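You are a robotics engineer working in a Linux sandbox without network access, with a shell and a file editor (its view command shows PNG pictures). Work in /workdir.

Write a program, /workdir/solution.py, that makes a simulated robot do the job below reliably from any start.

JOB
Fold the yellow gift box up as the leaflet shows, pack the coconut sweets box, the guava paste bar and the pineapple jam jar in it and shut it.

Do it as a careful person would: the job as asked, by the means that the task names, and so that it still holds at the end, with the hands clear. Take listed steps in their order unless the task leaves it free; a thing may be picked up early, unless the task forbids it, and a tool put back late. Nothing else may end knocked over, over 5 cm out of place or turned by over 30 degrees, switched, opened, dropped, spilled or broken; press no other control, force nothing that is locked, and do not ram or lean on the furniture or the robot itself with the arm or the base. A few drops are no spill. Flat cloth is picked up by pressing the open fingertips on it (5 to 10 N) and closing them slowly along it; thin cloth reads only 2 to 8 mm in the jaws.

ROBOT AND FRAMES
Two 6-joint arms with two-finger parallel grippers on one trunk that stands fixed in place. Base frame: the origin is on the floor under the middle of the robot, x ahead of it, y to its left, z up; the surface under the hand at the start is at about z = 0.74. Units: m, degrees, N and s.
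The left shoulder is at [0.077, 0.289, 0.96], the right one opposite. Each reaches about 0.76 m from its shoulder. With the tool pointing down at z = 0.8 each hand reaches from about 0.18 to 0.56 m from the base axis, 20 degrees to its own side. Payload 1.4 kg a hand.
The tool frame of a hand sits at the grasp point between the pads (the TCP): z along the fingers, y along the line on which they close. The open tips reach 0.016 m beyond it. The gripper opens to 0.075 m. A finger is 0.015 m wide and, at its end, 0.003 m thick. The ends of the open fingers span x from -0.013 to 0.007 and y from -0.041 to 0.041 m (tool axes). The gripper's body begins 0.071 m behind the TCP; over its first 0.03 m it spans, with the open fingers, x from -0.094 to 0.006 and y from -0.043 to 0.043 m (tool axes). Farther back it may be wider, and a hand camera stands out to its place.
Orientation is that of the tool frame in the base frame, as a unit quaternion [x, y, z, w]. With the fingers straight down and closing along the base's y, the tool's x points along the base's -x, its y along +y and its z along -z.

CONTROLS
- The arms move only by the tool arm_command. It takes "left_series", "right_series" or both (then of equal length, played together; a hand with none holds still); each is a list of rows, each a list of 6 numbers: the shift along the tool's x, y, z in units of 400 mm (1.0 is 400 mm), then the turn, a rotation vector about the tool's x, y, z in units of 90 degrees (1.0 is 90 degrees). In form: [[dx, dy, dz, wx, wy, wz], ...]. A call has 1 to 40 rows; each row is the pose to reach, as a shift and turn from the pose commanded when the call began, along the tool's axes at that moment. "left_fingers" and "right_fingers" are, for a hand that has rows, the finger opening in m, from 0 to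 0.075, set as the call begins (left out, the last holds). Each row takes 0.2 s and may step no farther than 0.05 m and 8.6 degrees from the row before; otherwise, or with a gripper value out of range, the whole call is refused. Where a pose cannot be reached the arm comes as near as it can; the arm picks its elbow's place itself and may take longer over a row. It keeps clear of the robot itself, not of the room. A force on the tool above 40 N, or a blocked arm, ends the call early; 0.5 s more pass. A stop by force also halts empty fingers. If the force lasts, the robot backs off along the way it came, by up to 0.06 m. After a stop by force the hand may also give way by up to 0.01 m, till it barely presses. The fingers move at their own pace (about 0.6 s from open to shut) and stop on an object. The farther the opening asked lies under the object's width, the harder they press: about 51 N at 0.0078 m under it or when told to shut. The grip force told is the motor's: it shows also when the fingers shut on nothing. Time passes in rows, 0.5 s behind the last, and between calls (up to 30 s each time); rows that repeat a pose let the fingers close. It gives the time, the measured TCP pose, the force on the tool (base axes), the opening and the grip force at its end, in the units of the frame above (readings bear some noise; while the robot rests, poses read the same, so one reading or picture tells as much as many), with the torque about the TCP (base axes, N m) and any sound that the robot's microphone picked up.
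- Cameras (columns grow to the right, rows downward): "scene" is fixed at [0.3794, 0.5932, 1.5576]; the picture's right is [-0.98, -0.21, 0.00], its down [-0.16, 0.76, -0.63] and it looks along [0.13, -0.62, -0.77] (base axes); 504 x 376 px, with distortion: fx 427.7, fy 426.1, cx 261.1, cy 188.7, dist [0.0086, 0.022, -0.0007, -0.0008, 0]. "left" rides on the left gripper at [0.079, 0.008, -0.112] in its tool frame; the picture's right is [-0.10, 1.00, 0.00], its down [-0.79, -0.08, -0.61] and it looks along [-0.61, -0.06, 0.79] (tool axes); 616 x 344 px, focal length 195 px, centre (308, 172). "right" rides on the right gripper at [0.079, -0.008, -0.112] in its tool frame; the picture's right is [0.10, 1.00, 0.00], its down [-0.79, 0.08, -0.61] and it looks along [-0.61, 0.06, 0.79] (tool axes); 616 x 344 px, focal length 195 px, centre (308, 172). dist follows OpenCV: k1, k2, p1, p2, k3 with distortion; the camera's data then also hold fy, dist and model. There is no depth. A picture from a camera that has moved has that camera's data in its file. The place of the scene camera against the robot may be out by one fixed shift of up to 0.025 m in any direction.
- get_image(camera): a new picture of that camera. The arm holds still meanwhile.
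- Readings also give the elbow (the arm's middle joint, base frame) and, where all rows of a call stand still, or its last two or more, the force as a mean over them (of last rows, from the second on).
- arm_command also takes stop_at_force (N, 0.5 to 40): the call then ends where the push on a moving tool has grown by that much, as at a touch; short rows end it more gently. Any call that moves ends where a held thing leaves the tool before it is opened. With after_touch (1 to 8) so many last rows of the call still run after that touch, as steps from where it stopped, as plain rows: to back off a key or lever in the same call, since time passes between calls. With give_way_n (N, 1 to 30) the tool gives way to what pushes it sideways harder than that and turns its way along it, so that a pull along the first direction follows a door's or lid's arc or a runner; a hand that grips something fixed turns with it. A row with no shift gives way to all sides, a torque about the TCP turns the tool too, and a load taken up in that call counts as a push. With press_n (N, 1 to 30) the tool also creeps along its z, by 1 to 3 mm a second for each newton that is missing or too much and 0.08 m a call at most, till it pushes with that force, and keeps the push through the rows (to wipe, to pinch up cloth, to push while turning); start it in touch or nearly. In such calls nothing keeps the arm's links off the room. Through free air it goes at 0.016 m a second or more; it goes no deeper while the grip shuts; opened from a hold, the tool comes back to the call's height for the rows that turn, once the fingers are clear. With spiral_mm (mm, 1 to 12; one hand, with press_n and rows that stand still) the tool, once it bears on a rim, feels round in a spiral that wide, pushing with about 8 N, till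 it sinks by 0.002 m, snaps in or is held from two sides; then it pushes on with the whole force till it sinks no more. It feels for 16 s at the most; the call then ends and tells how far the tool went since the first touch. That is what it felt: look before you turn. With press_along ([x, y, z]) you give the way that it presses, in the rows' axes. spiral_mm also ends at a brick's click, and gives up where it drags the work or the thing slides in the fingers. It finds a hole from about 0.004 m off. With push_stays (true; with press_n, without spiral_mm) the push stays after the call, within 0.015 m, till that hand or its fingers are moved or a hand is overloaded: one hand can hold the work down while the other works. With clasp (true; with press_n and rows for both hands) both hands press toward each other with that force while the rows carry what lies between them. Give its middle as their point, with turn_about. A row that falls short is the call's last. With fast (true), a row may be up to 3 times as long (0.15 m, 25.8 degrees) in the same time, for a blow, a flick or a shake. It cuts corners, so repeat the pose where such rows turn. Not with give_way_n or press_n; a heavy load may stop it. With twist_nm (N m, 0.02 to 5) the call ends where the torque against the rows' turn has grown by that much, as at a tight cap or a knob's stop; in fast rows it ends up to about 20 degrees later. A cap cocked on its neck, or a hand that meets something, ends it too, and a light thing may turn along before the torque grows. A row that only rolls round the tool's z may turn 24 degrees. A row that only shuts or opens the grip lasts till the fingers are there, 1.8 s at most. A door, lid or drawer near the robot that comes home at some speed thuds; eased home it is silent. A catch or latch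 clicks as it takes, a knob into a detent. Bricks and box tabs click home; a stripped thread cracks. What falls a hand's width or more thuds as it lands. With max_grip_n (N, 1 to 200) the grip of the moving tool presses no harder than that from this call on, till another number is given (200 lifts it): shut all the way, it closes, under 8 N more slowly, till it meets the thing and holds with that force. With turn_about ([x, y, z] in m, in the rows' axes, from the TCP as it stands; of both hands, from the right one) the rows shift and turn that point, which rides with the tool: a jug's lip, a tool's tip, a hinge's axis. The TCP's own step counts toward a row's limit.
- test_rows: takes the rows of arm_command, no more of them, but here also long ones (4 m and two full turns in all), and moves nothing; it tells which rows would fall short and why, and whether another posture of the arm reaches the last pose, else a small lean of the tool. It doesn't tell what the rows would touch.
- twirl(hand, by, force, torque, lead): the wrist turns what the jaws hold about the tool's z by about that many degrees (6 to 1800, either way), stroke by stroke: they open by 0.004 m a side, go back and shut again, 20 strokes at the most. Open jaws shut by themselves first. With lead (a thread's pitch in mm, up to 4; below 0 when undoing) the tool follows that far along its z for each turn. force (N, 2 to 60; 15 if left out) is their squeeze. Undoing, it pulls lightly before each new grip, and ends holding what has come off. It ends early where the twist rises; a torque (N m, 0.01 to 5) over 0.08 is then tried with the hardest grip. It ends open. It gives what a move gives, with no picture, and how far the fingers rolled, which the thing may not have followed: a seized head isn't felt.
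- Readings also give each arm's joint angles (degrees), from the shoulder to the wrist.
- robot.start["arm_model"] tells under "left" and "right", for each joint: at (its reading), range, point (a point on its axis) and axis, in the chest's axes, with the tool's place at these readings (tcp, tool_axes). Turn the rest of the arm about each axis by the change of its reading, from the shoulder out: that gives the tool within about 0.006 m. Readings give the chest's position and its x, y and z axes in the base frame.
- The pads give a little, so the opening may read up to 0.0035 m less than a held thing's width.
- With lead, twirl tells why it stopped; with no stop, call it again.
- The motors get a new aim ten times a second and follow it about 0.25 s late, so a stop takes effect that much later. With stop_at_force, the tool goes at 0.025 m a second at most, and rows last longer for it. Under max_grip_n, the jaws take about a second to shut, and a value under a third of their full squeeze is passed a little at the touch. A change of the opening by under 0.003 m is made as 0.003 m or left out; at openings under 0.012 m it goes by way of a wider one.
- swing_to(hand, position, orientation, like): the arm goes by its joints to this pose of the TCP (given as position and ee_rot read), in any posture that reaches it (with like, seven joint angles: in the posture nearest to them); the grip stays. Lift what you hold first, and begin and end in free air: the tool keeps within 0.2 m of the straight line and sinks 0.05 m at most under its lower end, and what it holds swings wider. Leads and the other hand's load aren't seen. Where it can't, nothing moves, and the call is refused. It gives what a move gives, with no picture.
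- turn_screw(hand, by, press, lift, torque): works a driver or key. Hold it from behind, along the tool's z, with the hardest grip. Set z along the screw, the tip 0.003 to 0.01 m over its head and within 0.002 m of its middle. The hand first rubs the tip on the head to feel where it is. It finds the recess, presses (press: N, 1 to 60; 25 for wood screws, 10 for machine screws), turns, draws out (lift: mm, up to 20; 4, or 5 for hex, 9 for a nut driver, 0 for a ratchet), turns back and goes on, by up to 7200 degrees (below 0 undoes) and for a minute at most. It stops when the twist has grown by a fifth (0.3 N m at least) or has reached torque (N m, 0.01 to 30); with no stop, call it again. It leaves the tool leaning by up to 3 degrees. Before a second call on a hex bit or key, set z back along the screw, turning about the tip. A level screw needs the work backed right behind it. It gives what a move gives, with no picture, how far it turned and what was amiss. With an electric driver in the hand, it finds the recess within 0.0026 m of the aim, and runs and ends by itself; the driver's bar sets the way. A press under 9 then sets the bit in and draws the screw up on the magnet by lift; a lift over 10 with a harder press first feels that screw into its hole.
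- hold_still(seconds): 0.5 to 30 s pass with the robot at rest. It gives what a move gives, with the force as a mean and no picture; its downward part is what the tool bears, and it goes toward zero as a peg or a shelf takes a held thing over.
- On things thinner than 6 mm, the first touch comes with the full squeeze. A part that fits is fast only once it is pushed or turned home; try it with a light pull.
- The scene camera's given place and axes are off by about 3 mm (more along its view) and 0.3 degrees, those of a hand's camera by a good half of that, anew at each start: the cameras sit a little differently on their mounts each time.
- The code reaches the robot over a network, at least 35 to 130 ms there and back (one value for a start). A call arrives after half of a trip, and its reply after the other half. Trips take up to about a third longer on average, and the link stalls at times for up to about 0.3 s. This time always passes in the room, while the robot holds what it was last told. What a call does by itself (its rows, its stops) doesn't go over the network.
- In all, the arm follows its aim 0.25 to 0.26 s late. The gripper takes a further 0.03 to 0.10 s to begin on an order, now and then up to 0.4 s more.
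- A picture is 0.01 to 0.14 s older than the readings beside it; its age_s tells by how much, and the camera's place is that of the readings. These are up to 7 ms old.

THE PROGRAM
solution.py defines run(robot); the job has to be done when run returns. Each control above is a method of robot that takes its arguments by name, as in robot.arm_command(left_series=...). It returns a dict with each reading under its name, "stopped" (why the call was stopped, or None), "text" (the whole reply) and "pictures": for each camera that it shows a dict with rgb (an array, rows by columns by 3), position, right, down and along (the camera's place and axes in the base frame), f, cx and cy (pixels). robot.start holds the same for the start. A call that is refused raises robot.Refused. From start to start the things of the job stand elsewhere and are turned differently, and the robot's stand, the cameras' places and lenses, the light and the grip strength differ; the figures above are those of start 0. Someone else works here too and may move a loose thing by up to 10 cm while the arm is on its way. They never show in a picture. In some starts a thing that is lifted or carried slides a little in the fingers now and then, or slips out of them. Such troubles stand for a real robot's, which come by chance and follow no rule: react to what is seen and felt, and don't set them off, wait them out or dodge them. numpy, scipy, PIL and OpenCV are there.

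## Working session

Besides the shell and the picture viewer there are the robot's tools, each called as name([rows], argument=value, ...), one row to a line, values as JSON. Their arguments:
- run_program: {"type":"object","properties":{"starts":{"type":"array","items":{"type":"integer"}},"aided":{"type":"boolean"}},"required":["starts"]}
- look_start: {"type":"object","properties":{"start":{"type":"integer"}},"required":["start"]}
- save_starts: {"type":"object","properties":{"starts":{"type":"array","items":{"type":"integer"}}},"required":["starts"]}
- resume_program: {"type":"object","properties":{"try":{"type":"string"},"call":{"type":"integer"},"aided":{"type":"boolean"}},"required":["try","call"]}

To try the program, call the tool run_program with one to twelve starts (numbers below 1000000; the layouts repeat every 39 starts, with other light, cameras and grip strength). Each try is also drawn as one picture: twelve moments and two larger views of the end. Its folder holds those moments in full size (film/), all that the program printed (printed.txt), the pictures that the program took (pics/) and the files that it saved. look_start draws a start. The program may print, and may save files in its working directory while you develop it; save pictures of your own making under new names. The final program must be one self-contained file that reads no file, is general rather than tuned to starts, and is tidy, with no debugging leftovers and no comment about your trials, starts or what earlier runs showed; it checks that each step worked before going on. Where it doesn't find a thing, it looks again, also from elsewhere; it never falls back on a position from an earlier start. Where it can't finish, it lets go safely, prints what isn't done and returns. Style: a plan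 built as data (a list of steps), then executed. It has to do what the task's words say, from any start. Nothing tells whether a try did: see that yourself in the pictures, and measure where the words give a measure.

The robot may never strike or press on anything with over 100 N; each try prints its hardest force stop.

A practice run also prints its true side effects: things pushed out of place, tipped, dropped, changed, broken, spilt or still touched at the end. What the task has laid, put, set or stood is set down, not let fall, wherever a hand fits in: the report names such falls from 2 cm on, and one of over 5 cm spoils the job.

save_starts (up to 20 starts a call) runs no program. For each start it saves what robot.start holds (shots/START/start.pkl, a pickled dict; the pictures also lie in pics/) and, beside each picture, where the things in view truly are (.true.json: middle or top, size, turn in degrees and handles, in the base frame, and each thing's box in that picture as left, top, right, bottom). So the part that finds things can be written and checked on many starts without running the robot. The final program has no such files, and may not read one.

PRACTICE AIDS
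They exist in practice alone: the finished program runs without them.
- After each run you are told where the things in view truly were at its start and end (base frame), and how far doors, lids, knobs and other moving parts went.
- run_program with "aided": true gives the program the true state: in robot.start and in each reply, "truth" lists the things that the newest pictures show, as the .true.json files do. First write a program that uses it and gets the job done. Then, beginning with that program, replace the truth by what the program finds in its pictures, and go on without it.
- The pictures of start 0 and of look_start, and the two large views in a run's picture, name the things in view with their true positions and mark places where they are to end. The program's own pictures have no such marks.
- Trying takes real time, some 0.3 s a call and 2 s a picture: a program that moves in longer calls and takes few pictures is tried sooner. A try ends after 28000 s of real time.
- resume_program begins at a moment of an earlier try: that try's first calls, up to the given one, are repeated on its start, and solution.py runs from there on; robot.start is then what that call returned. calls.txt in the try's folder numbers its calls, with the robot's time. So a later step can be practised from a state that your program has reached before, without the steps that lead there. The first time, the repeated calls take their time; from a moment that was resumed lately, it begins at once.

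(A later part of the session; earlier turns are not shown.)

```bash
cd /workdir; cat src/a_geom.py src/b_model.py src/c_arm.py
```

```text
import cv2
import numpy as np
from numpy.linalg import inv, norm
from scipy.ndimage import map_coordinates
from scipy.optimize import least_squares
from scipy.spatial.transform import Rotation

HANDS = ("left", "right")
TABLE = 0.74


# ---------------------------------------------------------------- geometry

def unit(v):
    v = np.asarray(v, float)
    return v / (norm(v, axis=-1, keepdims=True) + 1e-12)


def pose(p=(0, 0, 0), R=np.eye(3)):
    T = np.eye(4)
    T[:3, :3], T[:3, 3] = R, p
    return T


def spin(w):
    return cv2.Rodrigues(np.array(w, float))[0]


def rot(axis, degrees):
    axis = {"x": (1, 0, 0), "y": (0, 1, 0), "z": (0, 0, 1)}[axis] if isinstance(axis, str) else axis
    return spin(np.radians(degrees) * unit(axis))


def rotvec(R):
    return Rotation.from_matrix(R[:3, :3]).as_rotvec()


def twist(x):
    return pose(x[:3], spin(x[3:6]))


def apply(T, points):
    return np.asarray(points) @ T[:3, :3].T + T[:3, 3]


def between(A, B, s):
    return pose(A[:3, 3] + s * (B[:3, 3] - A[:3, 3]), A[:3, :3] @ spin(s * rotvec(A[:3, :3].T @ B[:3, :3])))


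def gap(A, B):
    return norm(A[:3, 3] - B[:3, 3]), np.degrees(norm(rotvec(A[:3, :3].T @ B[:3, :3])))


def on_table(x, y, yaw):
    return pose((x, y, TABLE), spin((0, 0, yaw)))


def planar(T):
    return np.array([T[0, 3], T[1, 3], np.arctan2(T[1, 0], T[0, 0])])


def cs(degrees):
    return np.cos(np.radians(degrees)), np.sin(np.radians(degrees))


CARD=0.0027
def _mirror(half): return half+[(u,-v) for u,v in half[::-1]]
def _arc(cu,cv,r,a0,a1,n): return [(cu+r*np.cos(a),cv+r*np.sin(a)) for a in np.radians(np.linspace(a0,a1,n))]
_EAR=[(60,95),(104.5,95),(103.5,122),(91,147),(63,147),(60,143.5)]
# name: parent, point on the crease, direction from the crease into the panel, outline (mm)
PANELS={'base':(None,None,None,_mirror([(-56.5,98.2),(56.5,98.2)])),
 'front':('base',(-56.5,0),(-1,0),_mirror([(-56.5,95),(-107,95)]+_arc(-107,0,11,90,15,4))),
 'back':('base',(56.5,0),(1,0),_mirror([(56.5,95),(107.5,95)])),
 'lid':('back',(107.5,0),(1,0),_mirror([(107.5,87.3),(216,87.3)])),
 'tuck':('lid',(216,0),(1,0),_mirror([(216,82.5)]+_arc(238.5,60.5,22,90,0,5)))}
for side,sg in (('L',1),('R',-1)):
    for name,parent,at,pts in (
        ('fear','front',95,[(-u,v) for u,v in _EAR]),('bear','back',95,_EAR),
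        ('outer','base',98.2,[(-57,98.2),(57,98.2),(57,149.3),(-57,149.3)]),
        ('top','outer'+side,149.3,[(-54,149.3),(54,149.3),(54,156.2),(-54,156.2)]),
        ('inner','top'+side,156.2,[(-54,156.2),(54,156.2),(51,206),(39.5,206),(39,209),(20,209),(19.5,206),(-19.5,206),(-20,209),(-39,209),(-39.5,206),(-51,206)]),
        ('wing','lid',87.3,[(109,87.3),(208,87.3),(194.5,129.5),(156,129.5),(135,117),(119,104),(111,94)])):
        PANELS[name+side]=(parent,(0,sg*at),(0,sg),[(u,sg*v) for u,v in pts])
SLOTS=[[(su*17.7,sv*89),(su*41.3,sv*89),(su*41.3,sv*93.6),(su*17.7,sv*93.6)] for su in(1,-1) for sv in(1,-1)]
POLY={n:np.array(p[3])/1000 for n,p in PANELS.items()}
def panel_poses(ang):
    T={'base':np.eye(4)}
    for n,(par,at,out,_) in PANELS.items():
        if par:
            c=np.array([at[0]/1000,at[1]/1000,CARD/2]); R=rot((out[1],-out[0],0),ang.get(n,0.))
            T[n]=T[par]@pose(c-R@c,R)
    return T
def cam_pose(c): return pose(c['position'],Rotation.from_matrix(np.array([c['right'],c['down'],c['along']]).T).as_matrix())
def project(c,P):
    z=np.maximum(P[...,2],1e-3); x=P[...,0]/z; y=P[...,1]/z
    if 'dist' in c:
        k1,k2,p1,p2,k3=c['dist']; r2=x*x+y*y; s=1+k1*r2+k2*r2*r2+k3*r2**3
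        x,y=x*s+2*p1*x*y+p2*(r2+2*x*x), y*s+p1*(r2+2*y*y)+2*p2*x*y
    return np.stack([c['cx']-.5+c['f']*x, c['cy']-.5+c.get('fy',c['f'])*y],-1)
def flat_outline(step=0.004):
    pts=[];nrm=[]
    def inside(p): return any(cv2.pointPolygonTest((P*1000).astype(np.float32),(float(p[0]*1000),float(p[1]*1000)),False)>=0 for P in POLY.values())
    for P,hole in [(P,0) for P in POLY.values()]+[(np.array(S)/1000,1) for S in SLOTS]:
        sg=np.sign(np.sum(P[:,0]*np.roll(P[:,1],-1)-P[:,1]*np.roll(P[:,0],-1)))*(-1 if hole else 1)
        for a,b in zip(P,np.roll(P,-1,0)):
            L=np.linalg.norm(b-a); n=int(L/step+.5)
            if L<0.004: continue
            o=sg*np.array([b[1]-a[1],a[0]-b[0]])/L
            for s in (np.arange(n)+.5)/n:
                p=a+(b-a)*s
                if hole or not (inside(p+o*.001) or inside(p+o*.005)): pts.append([*p,CARD]);nrm.append([*o,0])
    return np.array(pts),np.array(nrm)
FP,FN=flat_outline()
def yellow(rgb):
    f=rgb.astype(np.float32); return (f[...,0]+f[...,1])/2-f[...,2]
def sample(im,px): return map_coordinates(im,[px[...,1],px[...,0]],order=1,mode='nearest')
def fit_flat(c,X,ranges=(30,20,12,6,3,3)):
    "X: box in camera"
    Y=yellow(c['rgb']); V=c['rgb'].max(-1).astype(np.float32); H,W=Y.shape
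    for rng in ranges:
        px=project(c,apply(X,FP)); tn=project(c,apply(X,FP+np.cross([0,0,1],FN)*.001))-px
        n=np.stack([tn[:,1],-tn[:,0]],1); n/=np.linalg.norm(n,axis=1)[:,None]+1e-9
        n*=np.sign(np.sum(n*(project(c,apply(X,FP+FN*.001))-px),1))[:,None]
        s=np.arange(-rng,rng+.1,.25); Q=px[:,None]+s[None,:,None]*n[:,None]
        g=sample(Y,Q-n[:,None]*.8)-sample(Y,Q+n[:,None]*.8)
        g*=(sample(V,Q+n[:,None]*5)>85)
        k=(g*(1-.5*(s/rng)**2)).argmax(1); i=np.arange(len(k))
        ok=(g[i,k]>25)&(px[:,0]>3)&(px[:,0]<W-4)&(px[:,1]>3)&(px[:,1]<H-4)&(apply(X,FP)[:,2]>.03)
        q=Q[i,k][ok]; nn=n[ok]
        f=lambda x: np.sum((project(c,apply(X@twist(x),FP[ok]))-q)*nn,1)
        r=least_squares(f,np.zeros(6),loss='cauchy',f_scale=rng/6,x_scale=[1,1,1,5,5,5],max_nfev=15)
        X=X@twist(r.x)
    return X,(np.abs(r.fun)<1).sum(),ok.sum(),np.median(np.abs(r.fun))
# ---------------------------------------------------------------- arms

JOINTS = [0, 1, 3, 4, 5, 6]
FRICTION = np.radians([0.31, 1.2, 0.85, 0.70, 0.74, 0.68])
STIFFNESS = np.array([80.0, 80.0, 80.0, 11.0, 10.0, 10.0])
PLAY = np.radians([0.18, 0.0, 0.0, 0.0, 0.06, 0.08])
TIP = np.array([0.0, 0.0, 0.016])


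class Trouble(Exception):
    """A step can't be carried out."""


class Arm:
    """Kinematics of one arm, with the joint errors that the cameras have measured."""

    def __init__(self, start, hand):
        model = start["arm_model"][hand]
        chest = pose(start["chest position"], np.array(start["chest axes"]).T)
        self.hand = hand
        self.q0 = np.radians(model["at"])[JOINTS]
        self.limits = np.radians(model["range"])[JOINTS]
        self.points = apply(chest, np.array(model["point"])[JOINTS])
        self.axes = unit(np.array(model["axis"])[JOINTS] @ chest[:3, :3].T)
        self.home = chest @ pose(model["tcp"], Rotation.from_matrix(np.array(model["tool_axes"]).T).as_matrix())
        self.errors = np.zeros(14)
        self.way = np.zeros(6)
        self.push = np.zeros(3)
        self.read(start)
        self.command = self.chain(self.q)[0]
        self.goal = self.pose()

    def chain(self, q):
        R, t = np.eye(3), np.zeros(3)
        points, axes = np.empty((6, 3)), np.empty((6, 3))
        for i in range(6):
            points[i], axes[i] = R @ self.points[i] + t, R @ self.axes[i]
            R = R @ spin(self.axes[i] * (q[i] - self.q0[i]))
            t = points[i] - R @ self.points[i]
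        return pose(t, R) @ self.home, points, axes

    def solve(self, goal, q):
        """Joint angles for a pose, and whether they reach it."""
        q = np.array(q, float)
        for _ in range(40):
            T, points, axes = self.chain(q)
            miss = np.r_[goal[:3, 3] - T[:3, 3], rotvec(goal[:3, :3] @ T[:3, :3].T)]
            if np.abs(miss).max() < 3e-5:
                return q, True
            J = np.vstack([np.cross(axes, T[:3, 3] - points).T, axes.T])
            dq = np.linalg.solve(J.T @ J + 1e-5 * np.eye(6), J.T @ miss)
            q += dq * min(1.0, 0.3 / np.abs(dq).max())
        return q, False

    def read(self, reply):
        T = pose(reply[self.hand + "_position"], Rotation.from_quat(reply[self.hand + "_ee_rot"]).as_matrix())
        self.q = self.solve(T, np.radians(reply[self.hand + "_joint angles"])[JOINTS])[0]
        self.width = reply[self.hand + "_gripper_width"]

    def bias(self, q, way, errors=None):
        """How far the links stand from the motors' readings: offsets, play and the wrist's sag."""
        errors = self.errors if errors is None else errors
        T, points, axes = self.chain(q)
        load = np.sum(np.cross(apply(T, (-0.04, 0, -0.1)) - points[3:5], (0, 0, -9.0)) * axes[3:5], axis=1)
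        return errors[:6] - PLAY * way + np.r_[0, 0, 0, (errors[6:8] + [0.008, 0]) * load, 0]

    def pose(self):
        return self.chain(self.q + self.bias(self.q, self.way))[0]

    def motor_path(self, poses, pushes):
        """Commanded poses that make the tool follow these true poses despite the joints' friction."""
        q, way, commands = self.q.copy(), self.way.copy(), []
        link = q + self.bias(q, way)
        for goal, push in zip(poses, pushes):
            link, reached = self.solve(goal, link)
            want = link - self.bias(link - self.errors[:6], way)
            moving = np.abs(want - q) > np.radians(0.1)
            way = np.where(moving, np.sign(want - q), way)
            q = np.where(moving, want, q)
            _, points, axes = self.chain(q)
            spring = np.sum(np.cross(apply(goal, TIP) - points, push) * axes, axis=1) / STIFFNESS
            aim = q + FRICTION * way + spring
            if not reached or np.any(np.abs(aim - self.limits.mean(1)) > np.diff(self.limits)[:, 0] / 2 - 0.01):
                raise Trouble(f"the {self.hand} arm can't reach {np.round(goal[:3, 3], 3)} {np.degrees(aim).round()}")
            commands.append(self.chain(aim)[0])
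        return commands, way


class Rig:
    """Both arms, their cameras and the link to the robot."""

    def __init__(self, robot):
        self.robot = robot
        self.reply = robot.start
        self.arm = {h: Arm(robot.start, h) for h in HANDS}

    def take(self, reply):
        self.reply = reply
        for arm in self.arm.values():
            arm.read(reply)

    def move(self, left=None, right=None, step=0.025, turn=5.0, hold=0, fingers=None, push=None, **options):
        """Take the hands through true poses, in step with each other."""
        fingers, push = fingers or {}, push or {}
        paths = {h: [p] if isinstance(p, np.ndarray) else list(p)
                 for h, p in zip(HANDS, (left, right)) if p is not None}
        count = max(map(len, paths.values()), default=0)
        paths = {h: [self.arm[h].goal] + p + p[-1:] * (count - len(p)) for h, p in paths.items()}
        poses = {h: [] for h in paths}
        for i in range(count):
            far, round_ = np.max([gap(p[i], p[i + 1]) for p in paths.values()], axis=0)
            n = max(1, int(np.ceil(max(far / step, round_ / turn))))
            for h, p in paths.items():
                poses[h] += [between(p[i], p[i + 1], (k + 1) / n) for k in range(n)]
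        plans = {}
        for h, p in poses.items():
            arm = self.arm[h]
            before, arm.push = arm.push, np.array(push.get(h, arm.push), float)
            plans[h] = arm.motor_path(p, np.linspace(before, arm.push, len(p) + 1)[1:])
        hands = sorted(set(paths) | set(fingers))
        rows = [{h: self.arm[h].command for h in hands}]
        for i in range(max(map(len, poses.values()), default=0)):
            last, new = rows[-1], {h: plans[h][0][i] if h in plans else rows[0][h] for h in hands}
            far, round_ = np.max([gap(last[h], new[h]) for h in hands], axis=0)
            n = max(1, int(np.ceil(max(far / 0.048, round_ / 8.3))))
            rows += [{h: between(last[h], new[h], (k + 1) / n) for h in hands} for k in range(n)]
        rows = rows[1:] + rows[-1:] * (hold if count else max(hold, 1))
        for h in paths:
            self.arm[h].goal, self.arm[h].way = paths[h][-1], plans[h][1]
        while rows:
            n = next((i for i, row in enumerate(rows)
                      if i == 40 or any(gap(self.arm[h].command, row[h])[1] > 160 for h in hands)), len(rows))
            call = {h + "_fingers": float(w) for h, w in fingers.items()}
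            for h in hands:
                steps = [inv(self.arm[h].command) @ row[h] for row in rows[:n]]
                call[h + "_series"] = [np.r_[D[:3, 3] / 0.4, rotvec(D) / (np.pi / 2)].tolist() for D in steps]
                self.arm[h].command = rows[n - 1][h]
            rows = rows[n:]
            self.take(self.robot.arm_command(**call, **options))
            if self.reply["stopped"] or "out of reach" in self.reply["text"]:
                self.resync(*hands)
                return False
        return True

    def resync(self, *hands):
        """Rows count from the commanded pose, which a stop leaves uncertain: set it to where the hand is."""
        for h in hands:
            arm, now = self.arm[h], self.reply
            arm.command, arm.push = arm.chain(arm.q)[0], np.zeros(3)
            try:
                self.take(self.robot.swing_to(hand=h, position=now[h + "_position"], orientation=now[h + "_ee_rot"],
                                              like=now[h + "_joint angles"]))
            except self.robot.Refused as refusal:
                print("refused", refusal)
            arm.goal = arm.pose()
        for h in set(HANDS) - set(hands):
            arm = self.arm[h]
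            arm.command, arm.push = arm.chain(arm.q)[0], np.zeros(3)

    def settle(self, *hands, within=0.002, tries=2):
        """Correct what the hands have fallen short of their goals in free air."""
        for _ in range(tries):
            off = {h: self.arm[h].goal for h in hands if gap(self.arm[h].goal, self.arm[h].pose())[0] > within}
            if not off:
                return
            self.move(**off, hold=2)

    def picture(self, camera):
        return self.robot.get_image(camera=camera)["pictures"][camera]
```

```bash
cd /workdir; cat src/d_cal.py src/z_dev.py; cat e31.py; cat t; cat mk
```

```text
def tool(tip, lean=0., heading=0., roll=0.):
    """Hand pose with its fingertips at tip (mm), leaning toward a heading, and rolled about the fingers."""
    R = rot("z", heading) @ rot("y", -lean) @ np.diag([-1., 1, -1]) @ rot("z", -roll)
    return pose(np.array(tip) / 1000 - R @ TIP, R)

def mount(rig, hand):
    c = rig.robot.start["pictures"][hand] if not hasattr(rig,'mounts') else None
    arm = rig.arm[hand]
    return inv(arm.chain(arm.q0)[0]) @ cam_pose(c)

def calibrate(rig, B):
    M = {h: mount(rig, h) for h in HANDS}
    views = []
    for (u, v, z, lean, heading, roll) in ((20,130,100,10,-20,-40),(-40,110,60,20,-20,40),(90,110,70,15,-30,-50),(-20,120,70,35,-30,0)):
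        P = {}
        for h, s in zip(HANDS, (1, -1)):
            p = apply(B, np.array([u, 0, z]) / 1000) + [0, s * v / 1000, 0]
            P[h] = tool(p * 1000, lean + (s < 0) * 10, heading * s + (s < 0) * 20, roll * s)
        rig.move(**P, hold=2)
        for h in HANDS:
            c = rig.picture(h); arm = rig.arm[h]
            X, n, m, res = fit_flat(c, inv(arm.pose() @ M[h]) @ B)
            if n > 100: views.append((h, arm.q.copy(), arm.way.copy(), X))
    pts = np.array([[-.1, .15, 0], [-.1, -.15, 0], [.2, 0, 0]])
    def f(x):
        E = {"left": x[:14], "right": x[14:28]}; Bx = on_table(*x[28:]); r = []
        for h, q, way, X in views:
            arm = rig.arm[h]; T = arm.chain(q + arm.bias(q, way, E[h]))[0]
            D = inv(T) @ Bx @ inv(X) @ inv(M[h] @ twist(E[h][8:]))
            r.append(np.r_[D[:3, 3] / .001, rotvec(D) / .003])
        sig = np.r_[np.radians([.7, 1, 1, 2, 2, 2, .7, .5]), [.002] * 3, [.003] * 3]
        return np.r_[np.ravel(r), x[:14] / sig, x[14:28] / sig]
    r = least_squares(f, np.r_[np.zeros(28), planar(B)], x_scale=.01)
    print('cal rms', np.sqrt(np.mean(r.fun[:-28] ** 2)), np.degrees(r.x[:8]).round(1), np.degrees(r.x[14:22]).round(1), r.x[8:11], r.x[22:25], diff(on_table(*r.x[28:]), B))
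    rig.mount = {}
    for h, e in zip(HANDS, (r.x[:14], r.x[14:28])):
        rig.arm[h].errors = e; rig.arm[h].goal = rig.arm[h].pose(); rig.mount[h] = M[h] @ twist(e[8:])
    return on_table(*r.x[28:])

def aim(at, z, x, point=(0, 0, 16)):
    """Hand pose with the fingers along z, the camera's side toward x, and a point of the hand (mm) at a place (mm)."""
    z = unit(z); y = unit(np.cross(z, x)); R = np.stack([np.cross(y, z), y, z], 1)
    return pose((np.array(at) - R @ point) / 1000, R)

def hinge(name, angles={}):
    """Frame of a crease in the box: x into the flat panel, y along the crease, z up."""
    parent, at, out, _ = PANELS[name]
    return panel_poses(angles)[parent] @ pose((at[0] / 1000, at[1] / 1000, CARD / 2), rot("z", np.degrees(np.arctan2(out[1], out[0]))))

def jaws(angle, out, along, lean=0., camera=1, up=0., tilt=None, gap=0.):
    """Hand pose in a crease's frame: fingertips at a point of the flap, fingers in the flap's plane toward the crease."""
    point = rot("y", -angle) @ np.array([out, along, up])
    R = rot("y", -(angle if tilt is None else tilt)) @ rot("z", lean)
    return aim(point, R @ (-1, 0, 0), R @ (0, camera, 0), (0, -camera * gap / 2, 16))

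def polar(r, angle, along=0., off=0.):
    """Point (mm) in a crease's frame, on a flap that stands at an angle; off is toward the flap's outer face."""
    return rot("y", -angle) @ np.array([r, along, -off])

def place(x, y, yaw): return on_table(x / 1000, y / 1000, np.radians(yaw))
def lift(mm): return pose((0, 0, mm / 1000))

def insist(rig, hand, tries=1, most=8.):
    """Push harder by what the hand has fallen short under its load."""
    arm = rig.arm[hand]
    for _ in range(tries):
        T = arm.pose(); miss = apply(arm.goal, TIP) - apply(T, TIP)
        if norm(miss) < .002: return
        _, points, axes = arm.chain(arm.q)
        J = np.cross(axes, apply(T, TIP) - points).T
        push = arm.push + np.linalg.solve(J / STIFFNESS @ J.T + 5e-4 * np.eye(3), miss)
        rig.move(**{hand: arm.goal}, push={hand: push * min(1, most / norm(push))}, hold=1)

def poke(at, lean, heading, camera, point=(0, 0, 16)):
    """Hand pose with the fingertips at a place (mm), leaning toward a heading, the camera's side toward another."""
    return aim(at, rot("z", heading) @ rot("y", -lean) @ (0, 0, -1), rot("z", heading) @ rot("y", -lean) @ rot("z", camera - heading) @ (1, 0, 0), point)
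# ---- development aids
import pickle, time
np.set_printoptions(precision=4, suppress=True, linewidth=200)
DOWN = np.diag([-1., 1, -1])
def diff(A,B): return np.round(np.r_[(A[:3,3]-B[:3,3])*1000, np.degrees(rotvec(A[:3,:3]@B[:3,:3].T))],1)
class Spy:
    def __init__(s,robot): s.robot=robot; s.start=robot.start; s.Refused=robot.Refused; s.log=[]; s.n=0; s.last=robot.start; s.rig=None; s.marks={}
    def __getattr__(s,name):
        def call(**kw):
            r=getattr(s.robot,name)(**kw); s.n+=1
            if r.get('truth') is not None: s.last=r
            e=dict(n=s.n,name=name,r={k:v for k,v in r.items() if k!='text'},kw={k:v for k,v in kw.items() if not k.endswith('series')})
            if s.rig: e['arm']={h:dict(command=a.command,goal=a.goal,errors=a.errors.copy(),way=a.way,q=a.q) for h,a in s.rig.arm.items()}
            s.log.append(e)
            extra=[l for l in r['text'].split('\n') if not l.startswith(('t:','left_','right_','chest','left joints','right joints','taken','stops so far','hardest press','stopped in'))]
            if extra or r['stopped']: print('  !',s.n,(r['stopped'] or '')[:90],[e[-110:] for e in extra])
            if 'out of reach' in r['text'] and name!='test_rows': raise RuntimeError('reach')
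            return r
        return call
    def things(s): return {t['name'].replace('yellow gift box ','').replace('yellow gift box','box'):t for t in s.last.get('truth') or []}
    def angles(s,tag=''):
        T=s.things(); b=T.get('box',{})
        print(s.n,tag,b.get('centre'),b.get('yaw'),b.get('tilt'),' '.join(''.join(w[0] for w in k.split())+'=%.0f'%t['now'] for k,t in sorted(T.items()) if abs(t.get('now',0))>1.5))
    def mark(s,name,state):
        s.marks[name]=(s.n,pickle.dumps(state)); print('MARK',name,s.n)
    def save(s): pickle.dump(s.log,open('log.pkl','wb')); pickle.dump(s.marks,open('marks.pkl','wb'))
def true_box(things):
    T={t['name']:t for t in things}; b=T['yellow gift box']
    known={'front wall':(-56.5,0),'back wall':(56.5,0),'left outer wall':(0,98.2),'right outer wall':(0,-98.2)}
    flat={'left inner wall':(0,156.2),'right inner wall':(0,-156.2),'left wall top':(0,149.3),'right wall top':(0,-149.3),'left front ear':(-82.7,95),'right front ear':(-82.7,-95),'left back ear':(82.7,95),'right back ear':(82.7,-95)}
    P=[(0,0)];Q=[b['centre'][:2]]
    for n,p in {**known,**flat}.items():
        t=T.get('yellow gift box '+n)
        if t and t['pivot'][2]<0.743 and (n in known or abs(t['now'])<1): P.append(p);Q.append(t['pivot'][:2])
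    P=np.array(P)@[1,1j]/1000;Q=np.array(Q)@[1,1j]
    a=np.angle(np.sum((Q-Q.mean())*np.conj(P-P.mean()))) if len(P)>6 else np.radians(b['yaw']+90); t=Q.mean()-P.mean()*np.exp(1j*a)
    return on_table(t.real,t.imag,a)
def freeze(rig,**kw):
    return dict(arm={h:dict(a.__dict__) for h,a in rig.arm.items()},rig={k:v for k,v in rig.__dict__.items() if k not in('robot','reply','arm')},**kw)
def thaw(spy,run,name):
    n,blob=pickle.load(open(f'/workdir/runs/{run}/marks.pkl','rb'))[name]; S=pickle.loads(blob)
    rig=Rig.__new__(Rig); rig.robot=spy; rig.reply=spy.start; rig.__dict__.update(S['rig']); rig.arm={}
    for h,d in S['arm'].items(): rig.arm[h]=Arm.__new__(Arm); rig.arm[h].push=np.zeros(3); rig.arm[h].__dict__.update(d)
    if 'left_position' in spy.start: rig.take(spy.start)
    spy.n=n; spy.rig=rig
    return rig,S
class Lab:
    def __init__(s,robot,run,name):
        s.spy=Spy(robot); s.rig,s.S=thaw(s.spy,run,name); s.B=s.S['B']
    def see(s,tag='',cam='scene',expect=None):
        if type(s.spy.robot).__name__=='Mock':
            if expect is not None: s.B=expect
            return s.B
        s.rig.picture(cam); s.spy.angles(tag)
        try: s.B=true_box(s.spy.last['truth'])
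        except KeyError: print('no box')
        return s.B
    def tip(s,h,B=None): return (apply(inv(s.B if B is None else B)@s.rig.arm[h].pose(),TIP)*1000).round().astype(int).tolist()
    def err(s,h): a=s.rig.arm[h]; return (inv(s.B)[:3,:3]@(apply(a.pose(),TIP)-apply(a.goal,TIP))*1000).round().astype(int).tolist()
    def rep(s,tag='',*hands): s.spy.angles(str(tag)+''.join(' %s%s e%s w%.0f'%(h[0],s.tip(h),s.err(h),s.rig.arm[h].width*1000) for h in hands).replace(', ',','))
    def now(s,name,default=0): return default if type(s.spy.robot).__name__=='Mock' else s.spy.things().get(name,{}).get('now',default)
    def mark(s,name,**kw): s.spy.mark(name,freeze(s.rig,B=s.B,**kw))
    def wait(s,t): s.rig.take(s.spy.hold_still(seconds=t))
Z0=(0,0,0)

NAMES={'front':'front wall','back':'back wall','lid':'lid','tuck':'tuck flap'}
for _s,_w in (('L','left'),('R','right')): NAMES.update({'fear'+_s:_w+' front ear','bear'+_s:_w+' back ear','outer'+_s:_w+' outer wall','top'+_s:_w+' wall top','inner'+_s:_w+' inner wall','wing'+_s:_w+' lid wing'})
class Dev(Job):
    def __init__(s,robot,run,name):
        s.spy=Spy(robot); s.rig,S=thaw(s.spy,run,name); s.mock=type(robot).__name__=='Mock'
        s.box=S.get('B'); s.angle={}; s.grip={}; s.__dict__.update(S.get('job',{}))
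    def true(s):
        T=s.spy.things(); return {k:T[v]['now'] for k,v in NAMES.items() if v in T}
    def look(s,cam):
        if s.mock: return
        s.rig.picture(cam); s.note('look '+cam)
        try: s.box=true_box(s.spy.last['truth']); s.angle.update({k:v for k,v in s.true().items() if k in s.angle and not(k=='front' and s.grip)})
        except KeyError: print('no box')
    def note(s,tag='',*hands):
        if s.mock: return
        t=str(tag)
        for h in hands:
            a=s.rig.arm[h]; p=apply(inv(s.box)@a.pose(),TIP)*1000; e=p-apply(inv(s.box)@a.goal,TIP)*1000
            t+=' %s(%d,%d,%d)e(%d,%d,%d)w%.0f'%(h[0],*p.round(),*e.round(),a.width*1000)
        try:
            B=true_box(s.spy.last['truth']); d=diff(B,s.box); b=s.spy.things()['box']; t+=' box%+d,%+d,%+d'%(d[0],d[1],d[5])+(' z%d t%d'%(b['centre'][2]*1000-741,b['tilt']) if b['tilt'] or b['centre'][2]>.742 else '')
        except KeyError: pass
        print(s.spy.n,t,' '.join('%s=%.0f'%kv for kv in s.true().items() if abs(kv[1])>1.5))
    def find(s,name):
        if s.mock: t=[t for t in __import__('json').load(open(__import__('glob').glob('/workdir/shots/7/pics/*scene*.true.json')[0]))['things'] if t['name']==name][0]
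        else:
            if name not in s.spy.things(): s.rig.picture('scene')
            if name not in s.spy.things(): s.rig.picture('right')
            t=s.spy.things()[name]
        return pose((*t['centre'][:2],.75),rot('z',t['yaw']))
    def mark(s,name): s.spy.mark(name,freeze(s.rig,job={k:v for k,v in s.__dict__.items() if k not in('spy','rig','mock')}))
    def do(s,f,*a):
        f(s,*a); s.mark('_'.join([f.__name__]+[x for x in a if isinstance(x,str)]))
    def __enter__(s): return s
    def __exit__(s,*a): s.spy.save()
def run(robot):
    with Dev(robot,'057_start7','tuck') as J:
        park(J,'right'); leave_side(J,'L'); J.look('left'); J.mark('free')
        J.move('left',J.box@poke((-50,70,230),20,0,90)); J.look('left')
        close_lid(J,'left'); J.look('left'); J.wait(20); J.note('later'); J.mark('shut')
#!/bin/bash
# ./t eN.py [G] : build, dry-run from the Dev(...) mark named in the file
cd /workdir; ./mk $1 >/dev/null
python3 - "$@" <<'P'
import re,sys,pickle,subprocess
run,name=re.search(r"Dev\(robot,'([^']+)','([^']+)'",open(sys.argv[1]).read()).groups()
n=pickle.load(open(f'runs/{run}/marks.pkl','rb'))[name][0]
print('resume',run,n,flush=True); subprocess.run(['python3','dry.py',run,str(n)]+sys.argv[2:])
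P
#!/bin/bash
cd /workdir; cat src/*.py "$@" > solution.py; python3 -m py_compile solution.py; date
```

resume_program(try="057_start7", call=298, aided=true)

```text
start 7: the program ran to its end; ended at 674 s after 23 calls; force stops 0; side effects: none; picture: runs/059_start7/film.png
truly, at the start (base frame, m): yellow gift box middle [0.481, 0.098, 0.741], turned -84.0 degrees; coconut sweets box middle [0.59, -0.188, 0.765], turned -86.0 degrees; yellow gift box inside top [0.485, 0.099, 0.743], turned -84.0 degrees; guava paste bar middle [0.505, -0.188, 0.762], turned -86.0 degrees; pineapple jam jar middle [0.423, -0.189, 0.769], turned -89.0 degrees; yellow gift box front wall middle [0.399, 0.09, 0.741], turned to 0.0 degrees (shut 90.0, open 0.0); yellow gift box left front ear middle [0.389, 0.209, 0.741], turned to -0.0 degrees (shut 90.0, open 0.0); yellow gift box right front ear middle [0.412, -0.029, 0.741], turned to -0.0 degrees (shut 90.0, open 0.0); yellow gift box left outer wall middle [0.469, 0.222, 0.741], turned to -0.0 degrees (shut 90.0, open 0.0); yellow gift box left wall top middle [0.466, 0.25, 0.741], turned to 0.0 degrees (shut 90.0, open 0.0); sweets board middle [0.505, -0.188, 0.745], turned -89.0 degrees; yellow gift box left inner wall middle [0.463, 0.278, 0.741], turned to 0.0 degrees (shut 90.0, open 0.0); yellow gift box right inner wall middle [0.498, -0.082, 0.741], turned to 0.0 degrees (shut 90.0, open 0.0); yellow gift box right outer wall middle [0.493, -0.025, 0.741], turned to -0.0 degrees (shut 90.0, open 0.0); yellow gift box right wall top middle [0.496, -0.054, 0.741], turned to 0.0 degrees (shut 90.0, open 0.0); yellow gift box back wall middle [0.563, 0.106, 0.741], turned to -0.0 degrees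 (shut 90.0, open 0.0)
truly, at the end (base frame, m): yellow gift box middle [0.35, 0.139, 0.741], turned -98.0 degrees; coconut sweets box middle [0.355, 0.186, 0.758], turned 168.0 degrees; yellow gift box inside top [0.354, 0.138, 0.743], turned -98.0 degrees; guava paste bar middle [0.339, 0.085, 0.755], turned 174.0 degrees; pineapple jam jar middle [0.35, 0.134, 0.762], turned 174.0 degrees; yellow gift box tuck flap middle [0.371, 0.136, 0.907], turned to 69.2 degrees (shut 90.0, open 0.0); yellow gift box lid middle [0.399, 0.132, 0.847], turned to 7.1 degrees (shut 90.0, open 0.0); yellow gift box left lid wing middle [0.393, 0.222, 0.846], turned to 85.7 degrees (shut 90.0, open 0.0); yellow gift box right lid wing middle [0.369, 0.048, 0.846], turned to 88.3 degrees (shut 90.0, open 0.0); yellow gift box left wall top middle [0.362, 0.233, 0.793], turned to 84.0 degrees (shut 90.0, open 0.0); yellow gift box back wall middle [0.406, 0.131, 0.767], turned to 90.0 degrees (shut 90.0, open 0.0); yellow gift box left inner wall middle [0.362, 0.23, 0.768], turned to 95.1 degrees (shut 90.0, open 0.0); yellow gift box left outer wall middle [0.363, 0.237, 0.767], turned to 89.5 degrees (shut 90.0, open 0.0); yellow gift box front wall middle [0.294, 0.146, 0.767], turned to 89.6 degrees (shut 90.0, open 0.0); yellow gift box left front ear middle [0.331, 0.237, 0.766], turned to 89.5 degrees (shut 90.0, open 0.0); yellow gift box right wall top middle [0.337, 0.045, 0.793], turned to 81.1 degrees (shut 90.0, open 0.0)
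truly, parts that move: yellow gift box front wall turns from 90 (shut) to 0 (open) degrees: 0 at the start, 0 to 89.6 on the way, 89.6 at the end; yellow gift box left front ear turns from 90 (shut) to 0 (open) degrees: -0 at the start, -0 to 89.5 on the way, 89.5 at the end; yellow gift box right front ear turns from 90 (shut) to 0 (open) degrees: -0 at the start, -0 to 89.5 on the way, 89.5 at the end; yellow gift box left outer wall turns from 90 (shut) to 0 (open) degrees: -0 at the start, -0 to 89.8 on the way, 89.5 at the end; yellow gift box left wall top turns from 90 (shut) to 0 (open) degrees: 0 at the start, 0 to 84 on the way, 84 at the end; yellow gift box left inner wall turns from 90 (shut) to 0 (open) degrees: 0 at the start, 0 to 96.7 on the way, 95.1 at the end; yellow gift box right inner wall turns from 90 (shut) to 0 (open) degrees: 0 at the start, 0 to 98.5 on the way, 98 at the end; yellow gift box right outer wall turns from 90 (shut) to 0 (open) degrees: -0 at the start, -0 to 89.5 on the way, 89.5 at the end
303 look left box-2,+1,+0 front=90 back=89 tuck=69 fearL=90 outerL=90 topL=84 innerL=96 wingL=86 topR=81 wingR=88
MARK free 303
305 look left box+0,+0,+0 front=90 back=89 tuck=69 outerL=90 topL=84 innerL=96 wingL=86 fearR=90 topR=81 wingR=88
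306 over l(42,24,145)e(11,-1,16)w75 box+0,+0,+0 z1 t1 front=90 back=89 lid=-8 tuck=69 outerL=90 topL=84 innerL=96 wingL=86 topR=81 innerR=98 wingR=88
307 down l(-41,25,113)e(3,0,-1)w75 box-42,+6,+7 front=90 back=92 lid=10 tuck=68 outerL=90 topL=84 innerL=95 wingL=86 topR=81 innerR=98 wingR=88
MARK lid_down 307
  ! 309 stopped in row 3 (left hand): the held thing left the tool; the commanded pose is now the  []
310 (48, 69, 43) l(-27,23,112)e(0,0,0)w42 box-65,+11,+2 front=90 back=89 lid=-3 tuck=78 outerL=90 topL=84 innerL=95 wingL=86 topR=81 innerR=98 wingR=88
311 (50, 85, 39) l(-30,24,109)e(-3,-1,3)w40 box-67,+13,+0 front=90 back=89 lid=3 tuck=82 outerL=90 topL=84 innerL=95 wingL=86 topR=81 innerR=98 wingR=88
312 (53, 97, 36) l(-26,23,106)e(2,-2,6)w40 box-67,+13,+0 front=90 back=90 lid=6 tuck=90 outerL=90 topL=84 innerL=95 wingL=86 topR=81 innerR=98 wingR=88
313 (57, 106, 33) l(-22,23,106)e(7,-2,13)w40 box-67,+13,+0 front=90 back=90 lid=9 tuck=99 outerL=90 topL=84 innerL=95 wingL=86 topR=81 innerR=98 wingR=88
314 (63, 106, 33) l(-17,22,106)e(15,-3,22)w39 box-67,+13,+0 front=90 back=90 lid=11 tuck=105 outerL=90 topL=84 innerL=95 wingL=86 topR=81 innerR=98 wingR=88
315 (68, 106, 33) l(-11,22,107)e(24,-3,31)w39 box-67,+13,+0 front=90 back=90 lid=11 tuck=113 outerL=90 topL=84 innerL=95 wingL=86 topR=81 innerR=98 wingR=88
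316 (73, 106, 33) l(-11,22,106)e(25,-3,39)w39 box-65,+11,+1 z4 t4 front=90 back=89 lid=22 tuck=114 outerL=90 topL=84 innerL=95 wingL=86 topR=81 innerR=98 wingR=88
MARK entered 316
317 open l(-42,19,70)e(11,-6,7)w62 box-64,+11,+1 front=90 back=92 lid=18 tuck=99 outerL=90 topL=84 innerL=95 wingL=86 topR=81 innerR=98 wingR=88
318 shut l(-24,21,76)e(36,-4,22)w62 box-64,+11,+1 z4 t4 front=90 back=89 tuck=103 outerL=90 topL=84 innerL=95 wingL=86 topR=81 innerR=98 wingR=88
319 left l(-54,22,126)e(6,-3,2)w62 box-74,+14,+2 front=90 back=90 lid=7 tuck=70 outerL=90 topL=84 innerL=95 wingL=86 topR=81 innerR=98 wingR=88
320 look left box-74,+14,+2 front=90 back=90 lid=7 tuck=69 outerL=90 topL=84 innerL=95 wingL=86 topR=81 innerR=98 wingR=88
321 later box+0,+0,+0 front=90 back=90 lid=7 tuck=69 outerL=90 topL=84 innerL=95 wingL=86 topR=81 innerR=98 wingR=88
MARK shut 321
```

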